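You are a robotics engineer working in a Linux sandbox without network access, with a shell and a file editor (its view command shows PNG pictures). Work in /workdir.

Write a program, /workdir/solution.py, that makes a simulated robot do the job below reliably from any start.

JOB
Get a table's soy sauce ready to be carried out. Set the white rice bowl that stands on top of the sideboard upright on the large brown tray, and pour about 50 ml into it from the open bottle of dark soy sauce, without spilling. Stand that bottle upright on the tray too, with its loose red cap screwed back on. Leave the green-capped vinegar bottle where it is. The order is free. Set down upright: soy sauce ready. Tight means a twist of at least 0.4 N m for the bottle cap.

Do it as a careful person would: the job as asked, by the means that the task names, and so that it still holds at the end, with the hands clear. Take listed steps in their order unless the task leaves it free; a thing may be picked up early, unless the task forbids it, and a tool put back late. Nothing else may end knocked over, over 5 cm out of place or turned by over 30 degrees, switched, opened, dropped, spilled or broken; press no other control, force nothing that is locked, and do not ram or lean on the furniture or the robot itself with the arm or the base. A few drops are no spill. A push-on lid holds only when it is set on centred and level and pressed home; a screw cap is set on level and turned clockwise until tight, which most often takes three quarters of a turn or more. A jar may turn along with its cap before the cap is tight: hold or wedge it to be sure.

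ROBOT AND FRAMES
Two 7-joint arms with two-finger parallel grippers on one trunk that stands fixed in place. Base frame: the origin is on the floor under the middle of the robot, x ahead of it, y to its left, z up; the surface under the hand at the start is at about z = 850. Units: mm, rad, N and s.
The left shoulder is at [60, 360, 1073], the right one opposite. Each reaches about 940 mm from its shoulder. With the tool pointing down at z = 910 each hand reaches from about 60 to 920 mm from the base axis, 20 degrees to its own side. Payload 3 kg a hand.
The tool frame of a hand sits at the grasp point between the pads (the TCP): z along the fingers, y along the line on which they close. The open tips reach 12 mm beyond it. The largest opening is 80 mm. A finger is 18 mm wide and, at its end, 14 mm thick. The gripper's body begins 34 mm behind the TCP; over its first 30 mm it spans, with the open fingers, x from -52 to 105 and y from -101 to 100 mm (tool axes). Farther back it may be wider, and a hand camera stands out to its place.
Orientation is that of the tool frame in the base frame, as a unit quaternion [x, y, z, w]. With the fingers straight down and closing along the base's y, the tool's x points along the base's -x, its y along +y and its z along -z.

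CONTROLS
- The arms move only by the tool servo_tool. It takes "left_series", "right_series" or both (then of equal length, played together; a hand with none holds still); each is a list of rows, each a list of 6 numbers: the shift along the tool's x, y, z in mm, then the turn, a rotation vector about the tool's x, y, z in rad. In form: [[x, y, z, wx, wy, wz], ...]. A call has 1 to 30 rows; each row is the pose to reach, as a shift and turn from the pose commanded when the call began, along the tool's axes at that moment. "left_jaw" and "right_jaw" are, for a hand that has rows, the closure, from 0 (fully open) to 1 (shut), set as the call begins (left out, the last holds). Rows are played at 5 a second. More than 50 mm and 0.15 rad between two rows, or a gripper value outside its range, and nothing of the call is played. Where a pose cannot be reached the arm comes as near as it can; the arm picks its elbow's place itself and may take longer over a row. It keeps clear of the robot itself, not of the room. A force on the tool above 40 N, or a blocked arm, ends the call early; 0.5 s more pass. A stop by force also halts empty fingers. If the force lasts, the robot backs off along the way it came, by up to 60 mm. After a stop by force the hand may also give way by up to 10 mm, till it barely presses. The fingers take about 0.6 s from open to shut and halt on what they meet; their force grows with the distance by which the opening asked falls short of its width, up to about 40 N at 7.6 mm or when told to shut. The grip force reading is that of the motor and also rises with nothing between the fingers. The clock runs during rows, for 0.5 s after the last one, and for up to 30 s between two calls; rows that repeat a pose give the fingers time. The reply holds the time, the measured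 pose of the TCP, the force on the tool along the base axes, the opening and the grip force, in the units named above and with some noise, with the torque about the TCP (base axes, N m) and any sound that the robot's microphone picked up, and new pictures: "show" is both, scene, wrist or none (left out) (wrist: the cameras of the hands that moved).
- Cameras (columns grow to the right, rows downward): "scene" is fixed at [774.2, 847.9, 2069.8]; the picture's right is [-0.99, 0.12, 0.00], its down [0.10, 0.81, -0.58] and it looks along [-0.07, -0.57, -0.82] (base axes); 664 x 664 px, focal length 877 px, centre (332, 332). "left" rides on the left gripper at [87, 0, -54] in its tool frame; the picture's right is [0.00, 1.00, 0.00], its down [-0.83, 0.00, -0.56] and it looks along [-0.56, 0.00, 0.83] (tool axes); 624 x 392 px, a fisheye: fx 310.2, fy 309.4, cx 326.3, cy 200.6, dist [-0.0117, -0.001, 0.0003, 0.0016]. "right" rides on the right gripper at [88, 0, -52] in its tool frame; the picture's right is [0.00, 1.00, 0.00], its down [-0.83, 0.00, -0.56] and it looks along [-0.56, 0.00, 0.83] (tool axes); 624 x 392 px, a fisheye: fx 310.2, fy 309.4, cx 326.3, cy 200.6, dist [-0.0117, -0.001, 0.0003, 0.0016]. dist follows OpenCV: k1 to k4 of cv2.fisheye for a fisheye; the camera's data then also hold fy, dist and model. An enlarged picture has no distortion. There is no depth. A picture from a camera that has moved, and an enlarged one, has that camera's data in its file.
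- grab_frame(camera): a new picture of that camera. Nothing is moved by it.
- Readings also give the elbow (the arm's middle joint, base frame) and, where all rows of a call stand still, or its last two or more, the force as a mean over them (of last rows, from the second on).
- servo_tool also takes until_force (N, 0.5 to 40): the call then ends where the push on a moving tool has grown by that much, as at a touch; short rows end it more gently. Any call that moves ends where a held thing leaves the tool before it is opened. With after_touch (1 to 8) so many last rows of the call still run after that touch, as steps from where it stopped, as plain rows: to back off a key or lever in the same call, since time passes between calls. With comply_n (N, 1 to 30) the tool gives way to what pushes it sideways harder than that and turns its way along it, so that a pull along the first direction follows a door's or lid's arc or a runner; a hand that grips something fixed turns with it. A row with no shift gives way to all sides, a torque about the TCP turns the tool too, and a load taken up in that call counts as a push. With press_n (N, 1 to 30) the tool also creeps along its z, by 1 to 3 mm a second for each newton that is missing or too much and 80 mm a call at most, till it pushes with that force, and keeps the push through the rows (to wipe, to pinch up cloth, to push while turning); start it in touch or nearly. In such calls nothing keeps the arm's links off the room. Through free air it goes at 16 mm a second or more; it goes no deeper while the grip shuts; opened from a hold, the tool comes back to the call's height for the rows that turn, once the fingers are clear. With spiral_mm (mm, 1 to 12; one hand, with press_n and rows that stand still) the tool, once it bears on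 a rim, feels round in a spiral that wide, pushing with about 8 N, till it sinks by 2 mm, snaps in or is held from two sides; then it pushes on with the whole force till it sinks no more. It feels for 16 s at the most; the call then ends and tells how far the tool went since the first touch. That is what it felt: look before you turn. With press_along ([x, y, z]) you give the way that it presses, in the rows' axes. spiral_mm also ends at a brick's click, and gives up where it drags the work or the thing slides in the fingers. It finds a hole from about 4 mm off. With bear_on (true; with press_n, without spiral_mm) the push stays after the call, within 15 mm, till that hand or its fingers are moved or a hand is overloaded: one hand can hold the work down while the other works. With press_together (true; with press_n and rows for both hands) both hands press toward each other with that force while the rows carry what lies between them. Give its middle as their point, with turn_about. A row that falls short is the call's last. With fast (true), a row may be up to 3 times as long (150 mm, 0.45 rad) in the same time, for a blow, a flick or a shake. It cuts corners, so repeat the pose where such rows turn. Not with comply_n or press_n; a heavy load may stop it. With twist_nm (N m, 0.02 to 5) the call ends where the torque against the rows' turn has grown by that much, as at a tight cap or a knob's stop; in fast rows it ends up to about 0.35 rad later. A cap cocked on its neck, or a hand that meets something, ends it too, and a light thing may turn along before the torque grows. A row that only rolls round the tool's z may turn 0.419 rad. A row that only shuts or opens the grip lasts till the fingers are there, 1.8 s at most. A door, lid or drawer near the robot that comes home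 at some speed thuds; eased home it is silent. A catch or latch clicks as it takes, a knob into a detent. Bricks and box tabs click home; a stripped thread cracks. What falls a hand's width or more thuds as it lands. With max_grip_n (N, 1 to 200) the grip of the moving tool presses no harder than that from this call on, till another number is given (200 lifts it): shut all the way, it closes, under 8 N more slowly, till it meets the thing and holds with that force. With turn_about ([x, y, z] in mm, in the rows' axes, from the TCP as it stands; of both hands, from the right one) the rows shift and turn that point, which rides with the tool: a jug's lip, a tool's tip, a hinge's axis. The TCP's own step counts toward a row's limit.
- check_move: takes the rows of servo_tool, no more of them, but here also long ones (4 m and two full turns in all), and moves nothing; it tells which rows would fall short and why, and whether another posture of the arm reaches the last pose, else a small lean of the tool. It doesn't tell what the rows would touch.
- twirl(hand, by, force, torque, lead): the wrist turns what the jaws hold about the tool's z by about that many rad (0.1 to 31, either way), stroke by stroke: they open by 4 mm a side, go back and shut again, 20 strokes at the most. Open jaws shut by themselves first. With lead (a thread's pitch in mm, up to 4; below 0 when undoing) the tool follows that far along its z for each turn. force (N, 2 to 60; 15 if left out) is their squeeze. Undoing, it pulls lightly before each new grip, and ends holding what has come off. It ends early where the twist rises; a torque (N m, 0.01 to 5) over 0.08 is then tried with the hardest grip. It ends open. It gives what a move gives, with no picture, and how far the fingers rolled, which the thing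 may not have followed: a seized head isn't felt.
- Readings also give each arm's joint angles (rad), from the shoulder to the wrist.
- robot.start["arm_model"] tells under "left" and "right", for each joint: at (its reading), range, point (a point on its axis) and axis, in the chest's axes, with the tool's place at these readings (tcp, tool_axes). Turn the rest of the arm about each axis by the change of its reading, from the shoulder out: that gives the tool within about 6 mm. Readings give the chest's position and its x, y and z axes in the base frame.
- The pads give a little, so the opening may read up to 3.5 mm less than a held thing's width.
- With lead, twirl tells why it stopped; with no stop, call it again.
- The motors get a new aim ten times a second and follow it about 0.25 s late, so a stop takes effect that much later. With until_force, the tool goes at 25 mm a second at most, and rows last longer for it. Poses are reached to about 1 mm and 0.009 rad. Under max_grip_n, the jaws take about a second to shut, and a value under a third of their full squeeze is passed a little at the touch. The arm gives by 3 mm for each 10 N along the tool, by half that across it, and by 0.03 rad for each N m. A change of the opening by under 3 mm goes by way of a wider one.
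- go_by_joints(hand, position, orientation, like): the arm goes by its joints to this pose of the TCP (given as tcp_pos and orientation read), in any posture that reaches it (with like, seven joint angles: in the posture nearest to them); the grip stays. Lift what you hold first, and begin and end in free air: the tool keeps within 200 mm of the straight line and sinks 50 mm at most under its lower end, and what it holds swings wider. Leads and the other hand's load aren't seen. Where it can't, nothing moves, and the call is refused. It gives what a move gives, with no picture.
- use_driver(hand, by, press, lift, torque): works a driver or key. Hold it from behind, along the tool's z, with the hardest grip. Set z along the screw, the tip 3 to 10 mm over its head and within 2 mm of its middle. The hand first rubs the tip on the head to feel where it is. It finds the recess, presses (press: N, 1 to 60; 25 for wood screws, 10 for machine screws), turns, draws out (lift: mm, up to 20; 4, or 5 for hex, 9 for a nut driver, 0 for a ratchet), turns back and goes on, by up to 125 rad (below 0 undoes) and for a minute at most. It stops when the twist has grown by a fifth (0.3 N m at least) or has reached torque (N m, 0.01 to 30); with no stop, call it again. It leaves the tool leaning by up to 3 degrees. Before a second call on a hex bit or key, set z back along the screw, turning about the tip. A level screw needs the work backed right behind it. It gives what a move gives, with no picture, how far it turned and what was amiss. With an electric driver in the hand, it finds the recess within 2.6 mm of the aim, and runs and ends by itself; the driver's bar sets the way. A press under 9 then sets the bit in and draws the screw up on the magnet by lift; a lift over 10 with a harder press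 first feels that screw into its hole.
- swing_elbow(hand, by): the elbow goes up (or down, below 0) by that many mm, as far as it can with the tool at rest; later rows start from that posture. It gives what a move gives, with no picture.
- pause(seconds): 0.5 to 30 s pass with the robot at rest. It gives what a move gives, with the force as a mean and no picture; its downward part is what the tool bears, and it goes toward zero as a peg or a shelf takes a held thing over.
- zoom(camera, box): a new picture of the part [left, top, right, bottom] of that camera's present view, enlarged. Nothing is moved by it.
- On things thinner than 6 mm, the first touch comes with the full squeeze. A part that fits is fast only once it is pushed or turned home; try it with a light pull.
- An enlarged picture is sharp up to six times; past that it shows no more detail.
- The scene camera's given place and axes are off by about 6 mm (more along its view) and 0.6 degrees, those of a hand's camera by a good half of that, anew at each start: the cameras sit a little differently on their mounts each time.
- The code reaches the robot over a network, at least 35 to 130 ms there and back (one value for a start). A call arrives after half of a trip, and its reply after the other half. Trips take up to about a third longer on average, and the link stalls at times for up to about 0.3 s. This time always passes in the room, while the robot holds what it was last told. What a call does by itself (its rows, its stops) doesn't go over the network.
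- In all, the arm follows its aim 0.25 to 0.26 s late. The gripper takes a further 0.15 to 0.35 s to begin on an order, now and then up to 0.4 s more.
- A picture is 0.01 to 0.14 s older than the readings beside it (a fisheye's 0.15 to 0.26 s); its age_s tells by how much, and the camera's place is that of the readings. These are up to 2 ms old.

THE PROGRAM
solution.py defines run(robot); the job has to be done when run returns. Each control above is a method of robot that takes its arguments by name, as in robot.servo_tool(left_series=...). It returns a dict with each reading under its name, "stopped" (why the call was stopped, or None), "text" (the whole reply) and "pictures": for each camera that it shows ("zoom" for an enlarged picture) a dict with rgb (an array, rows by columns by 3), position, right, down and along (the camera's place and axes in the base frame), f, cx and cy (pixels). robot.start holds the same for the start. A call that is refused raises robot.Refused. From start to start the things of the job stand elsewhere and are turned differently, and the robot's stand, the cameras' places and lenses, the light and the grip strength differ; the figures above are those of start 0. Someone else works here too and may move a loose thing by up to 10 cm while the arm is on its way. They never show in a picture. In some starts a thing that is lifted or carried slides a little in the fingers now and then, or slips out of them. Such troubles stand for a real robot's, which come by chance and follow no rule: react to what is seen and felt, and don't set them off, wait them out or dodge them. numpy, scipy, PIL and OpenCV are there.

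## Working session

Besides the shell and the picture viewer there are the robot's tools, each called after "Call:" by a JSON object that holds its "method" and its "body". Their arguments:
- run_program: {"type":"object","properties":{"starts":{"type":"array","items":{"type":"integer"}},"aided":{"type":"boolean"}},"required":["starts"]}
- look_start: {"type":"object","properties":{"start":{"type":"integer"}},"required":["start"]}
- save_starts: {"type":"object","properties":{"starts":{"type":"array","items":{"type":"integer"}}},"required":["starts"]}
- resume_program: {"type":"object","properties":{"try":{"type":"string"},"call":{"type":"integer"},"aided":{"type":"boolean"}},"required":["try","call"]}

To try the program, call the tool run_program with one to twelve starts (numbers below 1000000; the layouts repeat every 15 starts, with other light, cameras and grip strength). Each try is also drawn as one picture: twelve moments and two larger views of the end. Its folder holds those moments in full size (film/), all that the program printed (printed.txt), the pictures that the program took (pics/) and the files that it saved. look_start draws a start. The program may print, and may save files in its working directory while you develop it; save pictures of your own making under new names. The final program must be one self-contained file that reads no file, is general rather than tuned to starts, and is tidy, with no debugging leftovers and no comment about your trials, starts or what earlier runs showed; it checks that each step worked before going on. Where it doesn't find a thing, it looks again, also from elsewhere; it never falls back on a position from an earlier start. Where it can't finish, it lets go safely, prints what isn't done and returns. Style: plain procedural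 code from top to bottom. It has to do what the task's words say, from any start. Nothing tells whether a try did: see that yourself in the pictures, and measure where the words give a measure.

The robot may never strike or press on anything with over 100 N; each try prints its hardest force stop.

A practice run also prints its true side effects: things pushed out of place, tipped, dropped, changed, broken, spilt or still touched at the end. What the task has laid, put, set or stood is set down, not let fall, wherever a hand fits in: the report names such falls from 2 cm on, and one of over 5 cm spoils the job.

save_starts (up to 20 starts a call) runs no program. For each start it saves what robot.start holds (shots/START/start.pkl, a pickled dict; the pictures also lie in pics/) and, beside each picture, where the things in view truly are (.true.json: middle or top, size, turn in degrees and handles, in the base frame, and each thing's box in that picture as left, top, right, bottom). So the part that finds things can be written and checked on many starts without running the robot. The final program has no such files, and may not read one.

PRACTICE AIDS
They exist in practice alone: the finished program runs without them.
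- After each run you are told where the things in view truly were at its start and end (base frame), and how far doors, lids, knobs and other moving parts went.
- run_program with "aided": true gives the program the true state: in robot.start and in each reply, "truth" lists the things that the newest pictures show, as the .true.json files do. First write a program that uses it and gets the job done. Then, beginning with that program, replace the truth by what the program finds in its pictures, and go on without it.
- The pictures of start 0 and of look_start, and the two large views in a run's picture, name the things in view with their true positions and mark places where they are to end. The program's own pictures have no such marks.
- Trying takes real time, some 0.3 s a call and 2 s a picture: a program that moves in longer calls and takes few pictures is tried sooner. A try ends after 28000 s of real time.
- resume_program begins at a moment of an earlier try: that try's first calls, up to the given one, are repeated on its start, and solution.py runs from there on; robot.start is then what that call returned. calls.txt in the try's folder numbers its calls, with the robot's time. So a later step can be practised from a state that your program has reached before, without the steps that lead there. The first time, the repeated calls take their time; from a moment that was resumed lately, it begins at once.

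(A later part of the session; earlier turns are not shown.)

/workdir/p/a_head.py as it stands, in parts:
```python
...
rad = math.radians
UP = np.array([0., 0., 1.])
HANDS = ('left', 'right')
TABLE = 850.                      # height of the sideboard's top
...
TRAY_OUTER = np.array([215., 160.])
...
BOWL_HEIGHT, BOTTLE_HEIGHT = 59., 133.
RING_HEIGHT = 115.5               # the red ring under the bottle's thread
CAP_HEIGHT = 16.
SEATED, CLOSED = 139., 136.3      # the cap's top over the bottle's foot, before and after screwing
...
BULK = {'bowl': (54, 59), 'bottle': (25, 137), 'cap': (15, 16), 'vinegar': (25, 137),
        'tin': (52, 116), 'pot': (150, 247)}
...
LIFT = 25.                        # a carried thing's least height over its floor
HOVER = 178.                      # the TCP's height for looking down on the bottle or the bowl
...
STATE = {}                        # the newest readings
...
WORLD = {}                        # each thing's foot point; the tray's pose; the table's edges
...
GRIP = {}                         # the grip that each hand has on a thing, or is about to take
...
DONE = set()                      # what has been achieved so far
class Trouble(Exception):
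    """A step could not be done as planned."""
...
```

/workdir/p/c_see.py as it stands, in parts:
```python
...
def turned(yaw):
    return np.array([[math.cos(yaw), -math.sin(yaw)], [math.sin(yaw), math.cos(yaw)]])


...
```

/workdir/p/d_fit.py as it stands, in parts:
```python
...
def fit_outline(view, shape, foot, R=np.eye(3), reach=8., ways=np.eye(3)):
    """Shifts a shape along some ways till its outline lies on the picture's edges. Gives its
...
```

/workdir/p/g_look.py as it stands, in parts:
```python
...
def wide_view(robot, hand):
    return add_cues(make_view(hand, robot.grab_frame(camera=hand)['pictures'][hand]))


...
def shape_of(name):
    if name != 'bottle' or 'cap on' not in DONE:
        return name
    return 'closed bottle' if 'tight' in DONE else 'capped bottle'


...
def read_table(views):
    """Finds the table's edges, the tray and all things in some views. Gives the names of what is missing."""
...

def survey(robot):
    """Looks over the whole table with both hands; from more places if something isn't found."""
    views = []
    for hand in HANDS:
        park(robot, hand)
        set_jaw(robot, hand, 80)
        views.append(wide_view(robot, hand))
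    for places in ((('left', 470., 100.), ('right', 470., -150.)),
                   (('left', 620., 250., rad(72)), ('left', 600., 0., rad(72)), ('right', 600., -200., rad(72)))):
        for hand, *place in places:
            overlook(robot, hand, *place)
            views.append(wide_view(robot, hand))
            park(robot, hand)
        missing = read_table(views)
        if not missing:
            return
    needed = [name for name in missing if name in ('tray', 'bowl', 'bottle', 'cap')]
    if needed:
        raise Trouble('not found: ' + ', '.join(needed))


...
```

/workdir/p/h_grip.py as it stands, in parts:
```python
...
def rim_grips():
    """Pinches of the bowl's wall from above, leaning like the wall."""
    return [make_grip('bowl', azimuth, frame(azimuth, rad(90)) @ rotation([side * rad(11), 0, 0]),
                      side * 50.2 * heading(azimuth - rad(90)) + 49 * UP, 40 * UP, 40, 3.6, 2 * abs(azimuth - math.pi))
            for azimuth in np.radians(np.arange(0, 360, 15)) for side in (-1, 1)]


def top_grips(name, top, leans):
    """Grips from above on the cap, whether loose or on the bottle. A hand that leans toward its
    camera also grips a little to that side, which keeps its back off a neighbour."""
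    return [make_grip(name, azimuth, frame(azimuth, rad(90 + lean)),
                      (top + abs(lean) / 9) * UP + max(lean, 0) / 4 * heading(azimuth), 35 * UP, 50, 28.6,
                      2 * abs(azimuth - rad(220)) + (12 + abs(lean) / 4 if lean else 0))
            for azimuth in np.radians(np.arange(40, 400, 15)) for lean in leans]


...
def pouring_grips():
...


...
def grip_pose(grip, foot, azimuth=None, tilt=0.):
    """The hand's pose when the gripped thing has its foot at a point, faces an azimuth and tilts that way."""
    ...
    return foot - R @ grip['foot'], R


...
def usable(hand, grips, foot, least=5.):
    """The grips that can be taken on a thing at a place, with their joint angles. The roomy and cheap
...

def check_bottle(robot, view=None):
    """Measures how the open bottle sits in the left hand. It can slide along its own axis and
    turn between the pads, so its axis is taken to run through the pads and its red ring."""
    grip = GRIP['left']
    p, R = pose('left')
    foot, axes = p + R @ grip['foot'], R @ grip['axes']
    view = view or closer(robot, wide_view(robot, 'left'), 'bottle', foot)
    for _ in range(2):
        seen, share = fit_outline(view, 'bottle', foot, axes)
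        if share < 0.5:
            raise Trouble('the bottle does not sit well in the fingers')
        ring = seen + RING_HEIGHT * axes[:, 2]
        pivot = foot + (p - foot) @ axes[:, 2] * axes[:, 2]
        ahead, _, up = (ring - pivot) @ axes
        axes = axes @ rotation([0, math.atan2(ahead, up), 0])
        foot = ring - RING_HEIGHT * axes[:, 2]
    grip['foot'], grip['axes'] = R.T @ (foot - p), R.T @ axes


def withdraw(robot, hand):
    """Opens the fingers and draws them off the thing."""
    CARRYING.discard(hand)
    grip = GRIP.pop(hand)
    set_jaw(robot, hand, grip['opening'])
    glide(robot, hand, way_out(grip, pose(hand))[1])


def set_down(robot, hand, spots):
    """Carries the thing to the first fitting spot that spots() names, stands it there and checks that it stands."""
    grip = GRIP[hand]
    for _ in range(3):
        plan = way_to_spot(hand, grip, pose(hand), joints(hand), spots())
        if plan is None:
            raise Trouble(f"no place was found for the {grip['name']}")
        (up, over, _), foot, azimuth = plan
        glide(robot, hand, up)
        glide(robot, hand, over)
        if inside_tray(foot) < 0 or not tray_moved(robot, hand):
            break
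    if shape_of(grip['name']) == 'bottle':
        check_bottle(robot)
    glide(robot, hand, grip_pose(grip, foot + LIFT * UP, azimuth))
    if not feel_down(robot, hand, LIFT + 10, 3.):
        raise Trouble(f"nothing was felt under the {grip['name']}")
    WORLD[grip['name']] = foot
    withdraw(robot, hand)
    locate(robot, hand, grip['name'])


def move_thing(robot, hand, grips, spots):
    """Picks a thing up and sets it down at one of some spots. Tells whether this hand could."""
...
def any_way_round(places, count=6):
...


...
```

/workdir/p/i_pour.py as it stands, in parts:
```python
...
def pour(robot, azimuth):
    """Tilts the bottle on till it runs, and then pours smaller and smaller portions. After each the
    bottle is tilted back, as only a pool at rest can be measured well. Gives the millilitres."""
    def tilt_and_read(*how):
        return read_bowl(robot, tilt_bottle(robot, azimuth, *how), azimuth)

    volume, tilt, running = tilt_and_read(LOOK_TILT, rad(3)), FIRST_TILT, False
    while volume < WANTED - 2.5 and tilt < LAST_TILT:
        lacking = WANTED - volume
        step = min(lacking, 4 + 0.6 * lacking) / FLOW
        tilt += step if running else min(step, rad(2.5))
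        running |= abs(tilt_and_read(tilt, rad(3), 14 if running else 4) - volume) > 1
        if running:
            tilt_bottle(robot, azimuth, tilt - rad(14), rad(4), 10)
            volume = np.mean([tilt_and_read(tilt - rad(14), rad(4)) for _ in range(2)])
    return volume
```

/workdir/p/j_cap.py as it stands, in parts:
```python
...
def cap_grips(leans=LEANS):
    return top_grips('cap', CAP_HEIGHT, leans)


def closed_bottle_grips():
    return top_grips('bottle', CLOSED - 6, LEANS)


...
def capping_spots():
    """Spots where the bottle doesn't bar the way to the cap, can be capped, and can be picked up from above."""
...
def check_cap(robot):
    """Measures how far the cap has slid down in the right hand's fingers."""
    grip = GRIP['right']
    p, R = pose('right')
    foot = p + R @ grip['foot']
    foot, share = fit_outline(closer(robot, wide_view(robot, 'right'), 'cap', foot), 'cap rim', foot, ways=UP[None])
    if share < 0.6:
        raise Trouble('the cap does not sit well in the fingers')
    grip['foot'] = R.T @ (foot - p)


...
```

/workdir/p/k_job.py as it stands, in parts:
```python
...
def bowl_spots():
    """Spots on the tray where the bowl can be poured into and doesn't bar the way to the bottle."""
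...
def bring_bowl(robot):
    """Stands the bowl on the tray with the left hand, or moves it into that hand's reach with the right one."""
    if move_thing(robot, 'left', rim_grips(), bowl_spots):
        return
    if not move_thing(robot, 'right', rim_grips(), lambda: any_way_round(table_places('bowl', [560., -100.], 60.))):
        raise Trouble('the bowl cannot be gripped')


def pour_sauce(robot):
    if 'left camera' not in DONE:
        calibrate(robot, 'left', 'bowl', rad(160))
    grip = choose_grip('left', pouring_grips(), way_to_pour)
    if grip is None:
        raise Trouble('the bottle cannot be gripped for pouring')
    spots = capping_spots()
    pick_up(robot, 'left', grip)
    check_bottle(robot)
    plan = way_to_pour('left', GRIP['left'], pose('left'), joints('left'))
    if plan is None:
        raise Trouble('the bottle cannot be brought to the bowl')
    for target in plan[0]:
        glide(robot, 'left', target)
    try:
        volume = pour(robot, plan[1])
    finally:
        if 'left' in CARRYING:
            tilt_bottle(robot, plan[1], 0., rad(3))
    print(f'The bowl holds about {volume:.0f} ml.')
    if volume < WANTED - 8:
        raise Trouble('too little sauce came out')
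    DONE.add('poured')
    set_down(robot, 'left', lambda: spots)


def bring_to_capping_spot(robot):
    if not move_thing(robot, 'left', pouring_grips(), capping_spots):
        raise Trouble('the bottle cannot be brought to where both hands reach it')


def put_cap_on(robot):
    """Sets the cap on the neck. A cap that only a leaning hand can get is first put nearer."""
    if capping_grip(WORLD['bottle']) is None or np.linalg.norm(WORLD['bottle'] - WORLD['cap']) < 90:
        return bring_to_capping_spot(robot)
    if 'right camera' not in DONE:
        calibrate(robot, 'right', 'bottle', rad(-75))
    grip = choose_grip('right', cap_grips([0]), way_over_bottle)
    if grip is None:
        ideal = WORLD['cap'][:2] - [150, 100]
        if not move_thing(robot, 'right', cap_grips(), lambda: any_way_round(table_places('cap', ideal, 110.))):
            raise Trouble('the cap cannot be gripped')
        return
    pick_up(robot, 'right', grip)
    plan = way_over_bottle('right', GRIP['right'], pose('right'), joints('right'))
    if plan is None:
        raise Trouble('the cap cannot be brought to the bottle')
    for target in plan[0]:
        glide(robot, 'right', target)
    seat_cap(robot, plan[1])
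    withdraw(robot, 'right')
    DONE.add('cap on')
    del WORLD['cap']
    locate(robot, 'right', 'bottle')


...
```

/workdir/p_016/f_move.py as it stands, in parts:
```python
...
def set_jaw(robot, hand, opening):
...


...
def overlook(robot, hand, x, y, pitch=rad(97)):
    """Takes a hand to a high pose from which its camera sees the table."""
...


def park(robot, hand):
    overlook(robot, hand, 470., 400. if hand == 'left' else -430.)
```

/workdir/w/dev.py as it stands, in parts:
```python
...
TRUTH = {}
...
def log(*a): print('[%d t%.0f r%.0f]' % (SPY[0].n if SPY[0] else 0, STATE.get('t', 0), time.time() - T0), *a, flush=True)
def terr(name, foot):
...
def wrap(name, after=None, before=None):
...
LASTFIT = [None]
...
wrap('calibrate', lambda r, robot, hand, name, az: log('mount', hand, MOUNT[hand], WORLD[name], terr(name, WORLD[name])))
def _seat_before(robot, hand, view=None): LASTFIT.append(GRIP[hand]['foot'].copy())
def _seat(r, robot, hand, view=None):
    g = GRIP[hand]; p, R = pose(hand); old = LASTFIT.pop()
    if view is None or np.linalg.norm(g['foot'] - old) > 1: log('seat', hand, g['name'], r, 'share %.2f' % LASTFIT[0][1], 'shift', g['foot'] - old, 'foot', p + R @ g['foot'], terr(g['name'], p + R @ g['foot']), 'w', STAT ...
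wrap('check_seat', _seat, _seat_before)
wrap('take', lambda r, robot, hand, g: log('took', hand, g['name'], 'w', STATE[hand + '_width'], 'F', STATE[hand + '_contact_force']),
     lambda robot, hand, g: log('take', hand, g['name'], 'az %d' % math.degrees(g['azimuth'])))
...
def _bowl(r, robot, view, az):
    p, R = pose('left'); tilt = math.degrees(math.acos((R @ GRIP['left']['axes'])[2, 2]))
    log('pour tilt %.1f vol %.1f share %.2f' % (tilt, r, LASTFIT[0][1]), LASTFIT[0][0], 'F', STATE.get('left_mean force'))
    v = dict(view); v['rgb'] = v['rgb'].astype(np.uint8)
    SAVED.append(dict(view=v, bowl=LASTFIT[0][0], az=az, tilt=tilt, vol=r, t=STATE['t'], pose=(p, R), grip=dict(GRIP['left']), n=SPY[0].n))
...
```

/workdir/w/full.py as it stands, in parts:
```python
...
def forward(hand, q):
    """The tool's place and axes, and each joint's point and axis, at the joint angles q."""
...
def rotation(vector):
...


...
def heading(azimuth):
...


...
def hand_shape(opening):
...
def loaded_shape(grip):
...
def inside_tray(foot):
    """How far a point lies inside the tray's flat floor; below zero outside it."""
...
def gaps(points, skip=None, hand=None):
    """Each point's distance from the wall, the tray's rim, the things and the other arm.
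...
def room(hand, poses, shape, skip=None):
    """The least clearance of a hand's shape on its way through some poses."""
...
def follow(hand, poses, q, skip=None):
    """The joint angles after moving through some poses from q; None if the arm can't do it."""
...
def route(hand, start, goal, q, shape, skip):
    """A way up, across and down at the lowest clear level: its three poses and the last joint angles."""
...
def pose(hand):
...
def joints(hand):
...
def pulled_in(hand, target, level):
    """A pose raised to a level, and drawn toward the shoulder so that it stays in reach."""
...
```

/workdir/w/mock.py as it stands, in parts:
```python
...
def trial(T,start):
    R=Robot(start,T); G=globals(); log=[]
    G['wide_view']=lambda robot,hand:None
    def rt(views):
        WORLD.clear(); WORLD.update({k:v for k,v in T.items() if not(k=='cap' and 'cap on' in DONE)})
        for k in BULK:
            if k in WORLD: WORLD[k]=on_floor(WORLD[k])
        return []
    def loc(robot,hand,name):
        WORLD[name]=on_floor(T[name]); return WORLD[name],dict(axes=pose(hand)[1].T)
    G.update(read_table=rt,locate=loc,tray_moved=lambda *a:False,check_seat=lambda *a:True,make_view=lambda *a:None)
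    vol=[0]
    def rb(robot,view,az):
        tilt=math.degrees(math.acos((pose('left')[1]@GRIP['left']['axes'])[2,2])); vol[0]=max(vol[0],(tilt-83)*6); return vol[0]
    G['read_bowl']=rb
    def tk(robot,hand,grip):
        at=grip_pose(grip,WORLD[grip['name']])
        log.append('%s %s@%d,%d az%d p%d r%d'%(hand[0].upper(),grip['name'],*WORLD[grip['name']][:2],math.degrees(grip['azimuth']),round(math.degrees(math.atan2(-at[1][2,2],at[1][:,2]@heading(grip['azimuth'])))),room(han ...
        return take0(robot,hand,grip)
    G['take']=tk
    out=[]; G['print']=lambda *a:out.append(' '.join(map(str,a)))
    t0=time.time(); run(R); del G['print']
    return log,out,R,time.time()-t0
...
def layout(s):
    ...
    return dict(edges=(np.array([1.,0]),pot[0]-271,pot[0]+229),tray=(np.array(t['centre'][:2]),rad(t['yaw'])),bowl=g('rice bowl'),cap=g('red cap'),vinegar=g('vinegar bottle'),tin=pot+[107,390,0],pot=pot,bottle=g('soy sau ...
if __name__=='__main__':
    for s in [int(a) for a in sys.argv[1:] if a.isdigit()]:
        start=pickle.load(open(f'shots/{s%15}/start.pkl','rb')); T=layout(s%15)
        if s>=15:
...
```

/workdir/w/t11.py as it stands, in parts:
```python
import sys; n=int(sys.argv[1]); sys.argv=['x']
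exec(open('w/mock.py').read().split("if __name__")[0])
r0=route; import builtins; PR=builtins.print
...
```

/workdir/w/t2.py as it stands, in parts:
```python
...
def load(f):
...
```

```bash
cd /workdir && cat > /tmp/ed2.py <<'E'
import sys; sys.path.insert(0,'w'); from ed import *
cut('p/h_grip.py','def check_bottle(','def withdraw(','''def check_bottle(robot, view=None):
    """Measures by its red ring how the open bottle sits in the left hand. A clear shift of the
    ring along the fingers means that the bottle has turned between the pads."""
    grip = GRIP['left']
    p, R = pose('left')
    foot, axes = p + R @ grip['foot'], R @ grip['axes']
    view = view or wide_view(robot, 'left')
    seen, share = fit_outline(view, 'bottle', foot, axes)
    ahead, ring = (seen - foot) @ axes[:, 0], seen + RING_HEIGHT * axes[:, 2]
    if abs(ahead) > 1.8:
        axes = axes @ rotation([0, math.atan2(ahead, (ring - p) @ axes[:, 2]), 0])
        seen, share = fit_outline(view, 'bottle', ring - RING_HEIGHT * axes[:, 2], axes)
    if share < 0.5:
        raise Trouble('the bottle does not sit well in the fingers')
    grip['foot'], grip['axes'] = R.T @ (seen - p), R.T @ axes


''')
sub('p/j_cap.py',"if share < 0.6:\n        raise Trouble('the cap does not sit","if share < 0.4:\n        raise Trouble('the cap does not sit")
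sub('p/i_pour.py',"""        tilt += step if running else min(step, rad(2.5))
""","""        tilt += step if running else min(step, rad(2.5))
        if running:
            tilt_and_read(tilt - rad(6), rad(3))
""")
sub('w/mock.py',"check_seat=lambda *a:True","check_bottle=lambda *a:True,check_cap=lambda *a:True")
sub('w/dev.py',"""def _seat_before(robot, hand, view=None): LASTFIT.append(GRIP[hand]['foot'].copy())
def _seat(r, robot, hand, view=None):
    g = GRIP[hand]; p, R = pose(hand); old = LASTFIT.pop()
    if view is None or np.linalg.norm(g['foot'] - old) > 1: log('seat', hand, g['name'], r, 'share %.2f' % LASTFIT[0][1], 'shift', g['foot'] - old, 'foot', p + R @ g['foot'], terr(g['name'], p + R @ g['foot']), 'w', STATE[hand + '_width'])
wrap('check_seat', _seat, _seat_before)
""","""OLD = [None]
def _seat_before(hand): OLD[0] = GRIP[hand]['foot'].copy()
def _seat(hand, always):
    g = GRIP[hand]; p, R = pose(hand); old = OLD[0]
    if always or np.linalg.norm(g['foot'] - old) > 1: log('seat', hand, g['name'], 'share %.2f' % LASTFIT[0][1], 'shift', g['foot'] - old, 'foot', p + R @ g['foot'], 'est tilt %.1f' % math.degrees(math.acos(min(1, (R @ g['axes'])[2, 2]))), terr(g['name'], p + R @ g['foot']), 'w', STATE[hand + '_width'])
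wrap('check_bottle', lambda r, robot, view=None: _seat('left', view is None), lambda *a: _seat_before('left'))
wrap('check_cap', lambda r, robot: _seat('right', True), lambda *a: _seat_before('right'))
""")
sub('w/dev.py',"LASTFIT[0][0], 'F', STATE.get('left_mean force'))","LASTFIT[0][0], 'true tilt', TRUTH.get('bottle', {}).get('tilt'))")
E
python3 /tmp/ed2.py && w/build.sh && (OMP_NUM_THREADS=1 python3 w/mock.py 24 35 39 42 44 45 54 > /tmp/a.txt & OMP_NUM_THREADS=1 python3 w/mock.py 69 100 28 46 61 76 91 > /tmp/b.txt; wait; cat /tmp/a.txt /tmp/b.txt | cut -c1-700)
```

```text
1313 solution.py
24 BAD R bowl@732,-128 az315 p90 r13 | L bowl@589,-220 az210 p90 r37 | L bottle@644,-85 az-65 p12 r31 | end [670. 270.] [ 560. -140.] t297 calls 133 cpu11 qm0.36 ['Not done: the cap is not on the bottle; the cap is not screwed tight; the bottle is not on the tray.', 'Trying again: the cap cannot be gripped.']
35 BAD L bowl@557,-42 az180 p90 r83 | L bottle@656,144 az-132 p12 r10 | end [660. 400.] [560. -80.] t266 calls 117 cpu8 qm0.48 ['Not done: the cap is not on the bottle; the cap is not screwed tight; the bottle is not on the tray.', 'Trying again: the cap cannot be gripped.']
39 BAD L bowl@708,-202 az210 p90 r30 | L bottle@722,16 az-117 p12 r5 | end [670. 270.] [ 560. -140.] t266 calls 117 cpu9 qm0.35 ['Not done: the cap is not on the bottle; the cap is not screwed tight; the bottle is not on the tray.', 'Trying again: the cap cannot be gripped.']
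42 BAD R bowl@709,-292 az210 p90 r39 | L bowl@589,-100 az180 p90 r82 | L bottle@722,-24 az-80 p12 r41 | end [680. 370.] [560. -80.] t290 calls 131 cpu9 qm0.59 ['Not done: the cap is not on the bottle; the cap is not screwed tight; the bottle is not on the tray.', 'Trying again: the cap cannot be gripped.']
44 BAD L bowl@718,-189 az195 p90 r46 | L bottle@534,49 az-50 p12 r33 | end [720. 350.] [560. -80.] t265 calls 117 cpu7 qm0.20 ['Not done: the cap is not on the bottle; the cap is not screwed tight; the bottle is not on the tray.', 'Trying again: the cap cannot be gripped.']
45 BAD L bowl@651,-256 az195 p90 r32 | L bottle@695,-51 az-57 p12 r27 | end [700. 300.] [ 610. -120.] t267 calls 117 cpu7 qm0.23 ['Not done: the cap is not on the bottle; the cap is not screwed tight; the bottle is not on the tray.', 'Trying again: the cap cannot be gripped.']
54 BAD L bowl@694,-190 az210 p90 r46 | L bottle@716,11 az-80 p19 r15 | end [670. 270.] [ 560. -140.] t266 calls 117 cpu10 qm0.26 ['Not done: the cap is not on the bottle; the cap is not screwed tight; the bottle is not on the tray.', 'Trying again: the cap cannot be gripped.']
69 BAD L bowl@688,-193 az255 p90 r26 | L bottle@637,-72 az-57 p12 r27 | end [670. 270.] [ 560. -140.] t266 calls 117 cpu9 qm0.16 ['Not done: the cap is not on the bottle; the cap is not screwed tight; the bottle is not on the tray.', 'Trying again: the cap cannot be gripped.']
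100 BAD L bowl@575,-184 az180 p90 r55 | L bottle@555,66 az-87 p12 r27 | end [670. 400.] [560. -80.] t268 calls 117 cpu8 qm0.41 ['Not done: the cap is not on the bottle; the cap is not screwed tight; the bottle is not on the tray.', 'Trying again: the cap cannot be gripped.']
28 BAD R bowl@634,-285 az180 p90 r30 | R bowl@589,-100 az180 p90 r87 | R bowl@589,-100 az180 p90 r87 | R bowl@589,-100 az180 p90 r87 | R bowl@589,-100 az180 p90 r87 | R bowl@589,-100 az180 p90 r87 | R bowl@589,-100 az180 p90 r87 | R bowl@589,-100 az180 p90 r87 | R bowl@589,-100 az180 p90 r87 | R bowl@589,-100 az180 p90 r87 | R bowl@589,-100 az180 p90 r87 | R bowl@589,-100 az180 p90 r87 | R bowl@589,-100 az180 p90 r87 | R bowl@589,-100 az180 p90 r87 | R bowl@589,-100 az180 p90 r87 | R bowl@589,-100 az180 p90 r87 | R bowl@589,-100 az180 p90 r87 | R bowl@589,-100 az180 p90 r87 | R bowl@589,-100 az180 p90 r87 | R bowl@589,-100 az180 p90 r87 | R bowl@589,-100 az180 p90 r87 | R bowl@589,-100 az180
46 BAD L bowl@561,-305 az180 p90 r54 | L bottle@784,-136 az-27 p19 r16 | R cap@639,-226 az175 p90 r31 | R cap@549,-230 az235 p90 r52 | R cap@549,-230 az235 p90 r52 | R cap@549,-230 az235 p90 r52 | R cap@549,-230 az235 p90 r52 | R cap@549,-230 az235 p90 r52 | R cap@549,-230 az235 p90 r52 | R cap@549,-230 az235 p90 r52 | R cap@549,-230 az235 p90 r52 | R cap@549,-230 az235 p90 r52 | R cap@549,-230 az235 p90 r52 | R cap@549,-230 az235 p90 r52 | R cap@549,-230 az235 p90 r51 | R cap@549,-230 az235 p90 r51 | R cap@549,-230 az235 p90 r51 | R cap@549,-230 az235 p90 r51 | R cap@549,-230 az235 p90 r51 | R cap@549,-230 az235 p90 r51 | R cap@548,-230 az235 p90 r51 | R cap@548,-230 az235 p90 r51 | R cap@5
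61 BAD R bowl@652,-331 az210 p90 r27 | L bowl@589,-100 az180 p90 r57 | L bottle@752,-59 az-42 p19 r25 | R cap@653,-236 az175 p90 r14 | L bottle@560,-339 az-80 p8 r57 | L bottle@560,-339 az295 p70 r40 | L bottle@560,-339 az295 p70 r40 | L bottle@560,-339 az295 p70 r40 | L bottle@560,-339 az295 p70 r40 | L bottle@560,-339 az295 p70 r40 | L bottle@560,-339 az295 p70 r40 | L bottle@560,-339 az295 p70 r40 | L bottle@560,-339 az295 p70 r40 | end [670. 330.] [ 560. -340.] t398 calls 195 cpu20 qm0.19 ['Not done: the bottle is not on the tray.', 'Trying again: no way was found for the left arm.']
76 BAD L bowl@579,-333 az195 p90 r65 | L bottle@744,-96 az-50 p12 r20 | R cap@619,-116 az220 p90 r57 | L bottle@559,-299 az-80 p8 r44 | L bottle@559,-299 az160 p102 r37 | L bottle@559,-299 az160 p102 r37 | L bottle@559,-299 az160 p102 r37 | L bottle@559,-299 az160 p102 r37 | L bottle@559,-299 az160 p102 r37 | L bottle@559,-299 az160 p102 r37 | L bottle@559,-299 az160 p102 r37 | L bottle@559,-299 az160 p102 r37 | end [670. 330.] [ 560. -300.] t365 calls 179 cpu13 qm0.17 ['Not done: the bottle is not on the tray.', 'Trying again: no way was found for the left arm.']
91 BAD L bowl@599,-306 az180 p90 r47 | L bottle@767,-167 az-50 p12 r10 | R cap@601,-148 az220 p90 r61 | L bottle@559,-339 az-80 p8 r58 | L bottle@559,-339 az295 p70 r40 | L bottle@559,-339 az295 p70 r40 | L bottle@559,-339 az295 p70 r40 | L bottle@559,-339 az295 p70 r40 | L bottle@559,-339 az295 p70 r40 | L bottle@559,-339 az295 p70 r40 | L bottle@559,-339 az295 p70 r40 | L bottle@559,-339 az295 p70 r40 | end [670. 330.] [ 560. -340.] t368 calls 179 cpu16 qm0.28 ['Not done: the bottle is not on the tray.', 'Trying again: no way was found for the left arm.']
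```

```bash
cd /workdir && cat > w/m2.py <<'E'
"""Draws mock layouts from above."""
import sys; sys.argv_=sys.argv[1:]; sys.argv=sys.argv[:1]
src=open('w/mock.py').read().split("if __name__=='__main__':")[0]; exec(src)
def shifted(s):
    T=layout(s%15)
    if s>=15:
        rng=np.random.default_rng(s); WORLD.clear(); WORLD.update(T)
        for n in ('bowl','bottle','cap'):
            while 1:
                a=rng.uniform(0,7); p=T[n]+rng.uniform(40,100)*heading(a)
                if gaps(p[None],n)[0]>BULK[n][0]+15 and p[0]>T['edges'][1]+BULK[n][0] and inside_tray(p)<0: break
            T[n]=WORLD[n]=p
    return T
tiles=[]
for s in map(int,sys.argv_):
    T=shifted(s); im=np.full((330,620,3),255,np.uint8); px=lambda p:(int((620-p[1])/2),int((1060-p[0])/2))
    for x in T['edges'][1:]: cv2.line(im,px((x,-600)),px((x,600)),(0,0,0))
    m,y=T['tray']; c=[m+turned(y)@(TRAY_OUTER*k) for k in ([1,1],[1,-1],[-1,-1],[-1,1])]; cv2.polylines(im,[np.array([px(p) for p in c])],True,(0,80,160))
    for n,(r,h) in BULK.items(): cv2.circle(im,px(T[n]),r//2,{'cap':(0,0,255),'vinegar':(0,160,0),'tin':(200,0,200)}.get(n,(90,90,90)),2); cv2.putText(im,n,px(T[n]),0,0.35,(0,0,0))
    cv2.circle(im,px((60,-360)),807//2,(255,150,0)); cv2.circle(im,px((60,360)),807//2,(255,150,0))
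    cv2.putText(im,'%d cap %s'%(s,T['cap'][:2].round()),(5,15),0,0.5,(0,0,0)); tiles.append(im)
while len(tiles)%3: tiles.append(tiles[0]*0)
cv2.imwrite('w/v.png',np.vstack([np.hstack(tiles[k:k+3]) for k in range(0,len(tiles),3)]))
E
python3 w/m2.py 24 35 39 42 44 45 54 69 100 28 46 61 76 91 9
```

```text
(no output)
```

View /workdir/w/v.png

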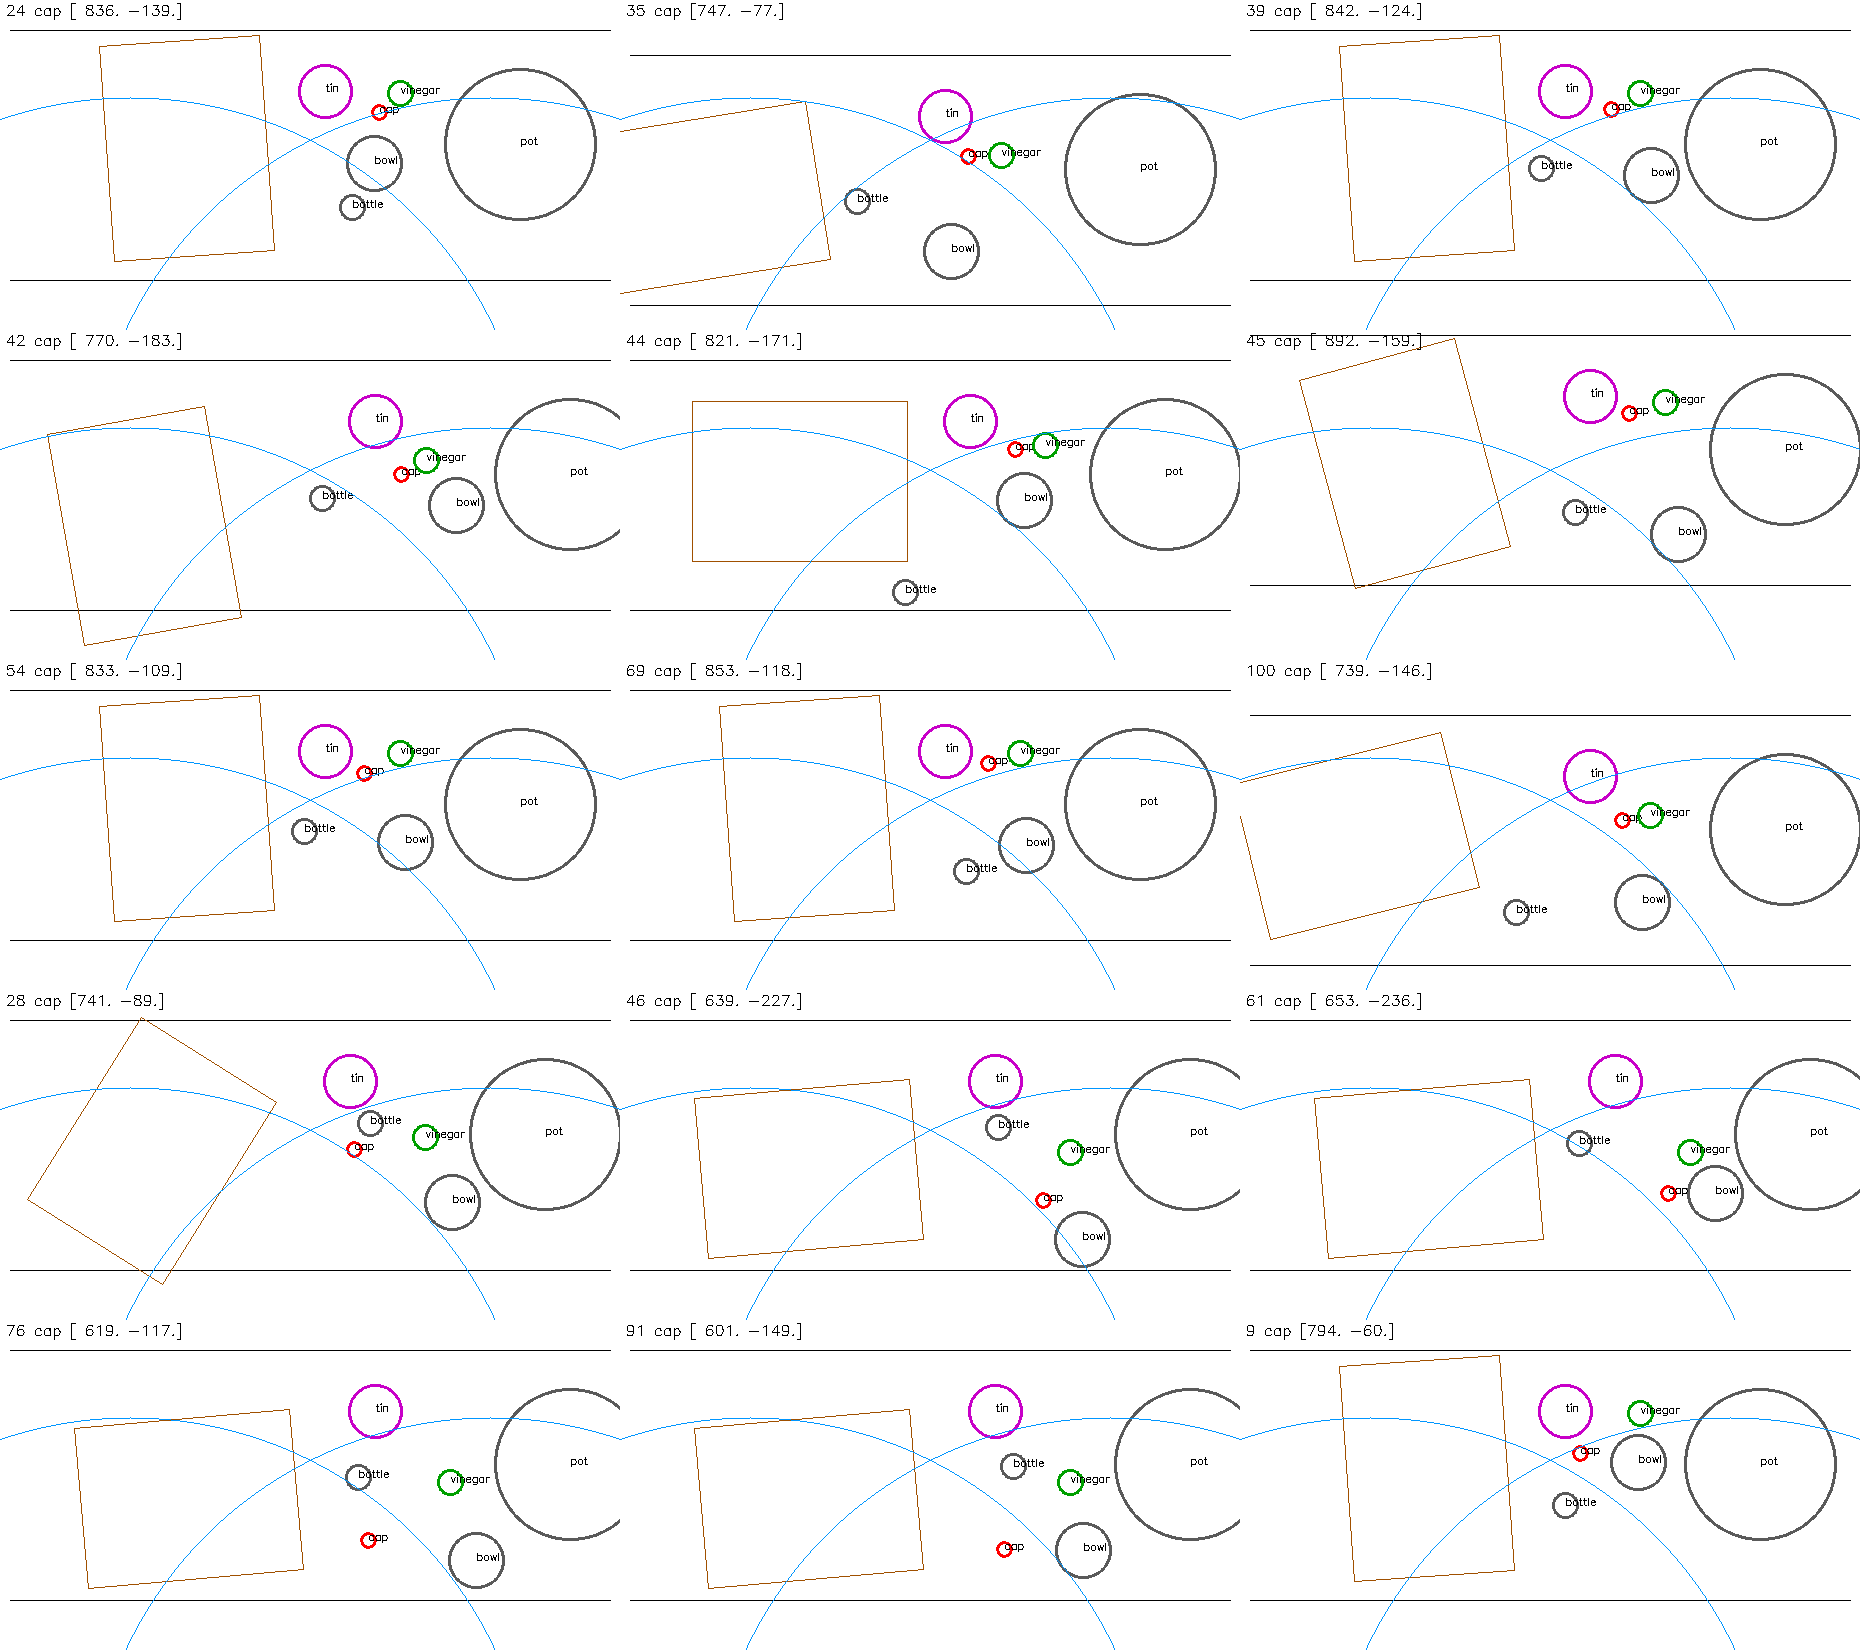

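```bash
cd /workdir && cat > w/m3.py <<'E'
import sys; A=sys.argv[1:]; sys.argv=sys.argv[:1]
exec(open('w/m2.py').read().split('tiles=[]')[0].replace('sys.argv_=sys.argv[1:]; ',''))
fly0=fly
def fly(robot,hand,goal,q):
    try: fly0(robot,hand,goal,q)
    except Trouble:
        start=pose(hand); print('FLY',hand,start[0],goal[0],goal[1][:,2]*100,q*100,file=sys.stderr)
        for level in range(int(TABLE) + 220, int(TABLE) + 480, 40):
            up, over = pulled_in(hand, start, level), pulled_in(hand, goal, level)
            q0, q1 = follow(hand, [start, up], joints(hand)), follow(hand, [goal, over], q)
            print(' ',level,over[0],q0 is None,q1 is None, None if q0 is None or q1 is None else room(hand, [forward(hand, a)[:2] for a in np.linspace(q0, q1, 12)], hand_shape(80)),file=sys.stderr)
        sys.exit()
_p=print
for s in map(int,A):
    start=pickle.load(open(f'shots/{s%15}/start.pkl','rb')); T=shifted(s)
    import builtins
    fly.__globals__['P']=builtins.print
    trial(T,start)
E
sed -i 's/ print(/ P(/g' w/m3.py; python3 w/m3.py 61 2>&1 | cut -c1-200; python3 w/m3.py 76 2>&1 | cut -c1-200
```

```text
FLY left [ 470.  400. 1260.] [ 560. -340. 1023.] [ 14. -31. -94.] [  93.  107.    2.   63.    6.  110. -336.]
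  1070 [ 546. -321. 1070.] False False 32.881498425009624
  1110 [ 535. -304. 1110.] False False 19.876847954134533
  1150 [ 523. -288. 1150.] False False 19.10799043360069
  1190 [ 511. -272. 1190.] False False 24.927299592153858
  1230 [ 500. -256. 1230.] False False 24.551475325629667
  1270 [ 488. -239. 1270.] False False 25.087973473828924
  1310 [ 477. -223. 1310.] False False 27.89795766456254
FLY left [ 470.  400. 1260.] [ 557. -299. 1022.] [ 20.  -7. -98.] [ 96. 102.  -2.  66. -10. 129.  62.]
  1070 [ 543. -280. 1070.] False False 26.644260850931104
  1110 [ 531. -264. 1110.] False False 19.737652002139598
  1150 [ 519. -248. 1150.] False False -6.782113082490653
  1190 [ 507. -232. 1190.] False False -0.1778289782925242
  1230 [ 494. -216. 1230.] False False 8.579653255774886
  1270 [ 482. -200. 1270.] False False 20.426585523308816
  1310 [ 470. -184. 1310.] False False 35.46860125469915
```

```bash
cd /workdir && cat > /tmp/ed3.py <<'E'
import sys; sys.path.insert(0,'w'); from ed import *
sub('p/f_move.py',"overlook(robot, hand, 470., 400. if hand == 'left' else -430.)","overlook(robot, hand, 370., 460. if hand == 'left' else -460.)")
cut('p/g_look.py','def survey(','        missing = read_table(views)','''def survey(robot):
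    """Looks over the whole table with both hands; from more places if something isn't found."""
    views = []
    for places in ({'left': [(470., 400.), (470., 100.)], 'right': [(470., -430.), (470., -150.)]},
                   {'left': [(620., 250., rad(72)), (600., 0., rad(72))], 'right': [(600., -200., rad(72))]}):
        for hand in HANDS:
            set_jaw(robot, hand, 80)
            for place in places[hand]:
                overlook(robot, hand, *place)
                views.append(wide_view(robot, hand))
            park(robot, hand)
''')
sub('p/h_grip.py','''def top_grips(name, top, leans):
    """Grips from above on the cap, whether loose or on the bottle. A hand that leans toward its
    camera also grips a little to that side, which keeps its back off a neighbour."""''','''def top_grips(name, top, leans, width=28.6):
    """Grips from above on the cap or the bottle's neck. A hand that leans toward its
    camera also grips a little to that side, which keeps its back off a neighbour."""''')
sub('p/h_grip.py',"35 * UP, 50, 28.6,","35 * UP, 50, width,")
sub('p/h_grip.py',"    if shape_of(grip['name']) == 'bottle':\n","    if shape_of(grip['name']) == 'bottle' and grip['opening'] == 80:\n")
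cut('p/k_job.py','def bring_to_capping_spot(','def put_cap_on(','''def bring_to_capping_spot(robot):
    """Moves the bottle into the open: by its side or, while it has no cap, by its neck."""
    if move_thing(robot, 'left', pouring_grips(), capping_spots):
        return
    for hand in HANDS if 'cap on' not in DONE else ():
        if move_thing(robot, hand, neck_grips(), lambda: any_way_round(foot for foot, _ in capping_spots())):
            return
    raise Trouble('the bottle cannot be brought to where both hands reach it')


''')
sub('p/k_job.py',"""    if move_thing(robot, 'left', rim_grips(), bowl_spots):
        return
""","""    if not bowl_spots():
        return bring_to_capping_spot(robot)
    if move_thing(robot, 'left', rim_grips(), bowl_spots):
        return
""")
sub('p/k_job.py',"        raise Trouble('the bottle cannot be gripped for pouring')\n","        return bring_to_capping_spot(robot)\n")
sub('p/j_cap.py',"def closed_bottle_grips():","""def neck_grips():
    return top_grips('bottle', BOTTLE_HEIGHT - 3, (0, -20, -40), 23.)


def closed_bottle_grips():""")
E
python3 /tmp/ed3.py && w/build.sh && (OMP_NUM_THREADS=1 python3 w/mock.py 28 46 61 > /tmp/a.txt & OMP_NUM_THREADS=1 python3 w/mock.py 76 91 1 3 > /tmp/b.txt; wait; cat /tmp/a.txt /tmp/b.txt | cut -c1-420)
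```

```text
1322 solution.py
28 ok  L bottle@792,-121 az340 p50 r17 | L bowl@634,-285 az225 p90 r34 | L bottle@559,-79 az-80 p12 r64 | R cap@741,-89 az145 p90 r18 | L bottle@559,-79 az-80 p8 r35 | L bottle@559,-79 az220 p90 r129 | end [680. 390.] [770. 220.] t356 calls 179 cpu13 qm0.44 []
46 BAD L bowl@561,-305 az180 p90 r54 | L bottle@784,-136 az-27 p19 r16 | R cap@639,-226 az175 p90 r31 | R cap@549,-230 az235 p90 r52 | R cap@549,-230 az235 p90 r52 | R cap@549,-230 az235 p90 r52 | R cap@549,-230 az235 p90 r52 | R cap@549,-230 az235 p90 r52 | R cap@549,-230 az235 p90 r52 | R cap@549,-230 az235 p90 r52 | R cap@549,-230 az235 p90 r52 | R cap@549,-230 az235 p90 r52 | R cap@549,-230 az235 p90 r52 | R cap@
61 ok  R bowl@652,-331 az210 p90 r27 | L bowl@589,-100 az180 p90 r57 | L bottle@752,-59 az-42 p19 r25 | R cap@653,-236 az175 p90 r14 | L bottle@560,-339 az-80 p8 r57 | L bottle@560,-339 az295 p70 r44 | end [670. 330.] [650. 120.] t358 calls 178 cpu24 qm0.01 []
76 ok  L bowl@579,-333 az195 p90 r69 | L bottle@744,-96 az-50 p12 r20 | R cap@619,-116 az220 p90 r57 | L bottle@559,-299 az-80 p8 r44 | L bottle@559,-299 az160 p102 r102 | end [670. 330.] [650. 120.] t324 calls 162 cpu14 qm0.17 []
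91 ok  L bowl@599,-306 az180 p90 r47 | L bottle@767,-167 az-50 p12 r10 | R cap@601,-148 az220 p90 r61 | L bottle@559,-339 az-80 p8 r58 | L bottle@559,-339 az295 p70 r44 | end [670. 330.] [650. 120.] t328 calls 162 cpu13 qm0.01 []
1 ok  R bowl@579,-394 az180 p90 r30 | L bowl@589,-80 az180 p90 r43 | L bottle@734,-139 az-65 p12 r31 | R cap@656,-160 az265 p90 r48 | L bottle@559,-279 az-80 p8 r37 | L bottle@559,-279 az175 p102 r96 | end [670. 330.] [650. 120.] t349 calls 178 cpu15 qm0.18 []
3 ok  L bowl@673,-221 az195 p90 r35 | L bottle@646,10 az-57 p12 r5 | R cap@813,-110 az190 p102 r27 | R cap@749,-199 az130 p90 r44 | L bottle@609,-159 az-80 p8 r21 | L bottle@609,-159 az220 p90 r122 | end [680. 260.] [760. 170.] t352 calls 177 cpu10 qm0.36 []
```

```bash
cd /workdir && cat > w/m4.py <<'E'
import sys; A=sys.argv[1:]; sys.argv=sys.argv[:1]
exec(open('w/m2.py').read().split('tiles=[]')[0].replace('sys.argv_=sys.argv[1:]; ',''))
import builtins; P=builtins.print
n=[0]; pc=put_cap_on
def put_cap_on(robot):
    n[0]+=1
    if n[0]==2:
        P(WORLD)
        for grip,q in itertools.islice(usable('right',cap_grips([0]),WORLD['cap']),3):
            start=grip_pose(grip,WORLD['cap']+LIFT*UP)
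            for azimuth in np.radians([-75, -120, -165, -30]):
                goal, end = (grip_pose(grip, WORLD['bottle'] + (top - CAP_HEIGHT) * UP, azimuth) for top in (HOVER, CLOSED))
                way = route('right', start, goal, q, loaded_shape(grip), 'cap')
                P(math.degrees(grip['azimuth']),math.degrees(azimuth),way is not None, way and follow('right', [goal, end], way[1]) is not None, room('right', [end], hand_shape(50), 'bottle'))
        sys.exit()
    pc(robot)
for s in map(int,A):
    start=pickle.load(open(f'shots/{s%15}/start.pkl','rb')); T=shifted(s)
    trial(T,start)
E
python3 w/m4.py 46 2>&1 | cut -c1-500
```

```text
{'edges': (array([1., 0.]), np.float64(500.0), np.float64(1000.0)), 'tray': (array([702., 242.]), 1.6580627893946132), 'bowl': array([670., 330., 854.]), 'cap': array([ 550., -230.,  850.]), 'vinegar': array([ 736., -280.,  850.]), 'tin': array([ 878., -130.,  850.]), 'pot': array([ 771., -520.,  850.]), 'bottle': array([ 560., -380.,  850.])}
235.0 -75.0 True True 13.999125860768686
235.0 -119.99999999999999 False None 1.8195546294929557
235.0 -165.0 True True 5.486298193972658
235.0 -29.999999999999996 False None -2.229046860726413
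250.00000000000003 -75.0 True True 13.999125860768771
250.00000000000003 -119.99999999999999 False None 1.8195546294929557
250.00000000000003 -165.0 True True 5.486298193972658
250.00000000000003 -29.999999999999996 False None -2.229046860726413
220.0 -75.0 True True 13.999125860768771
220.0 -119.99999999999999 False None 1.8195546294929557
220.0 -165.0 True True 5.486298193972658
220.0 -29.999999999999996 False None -2.229046860726328
```

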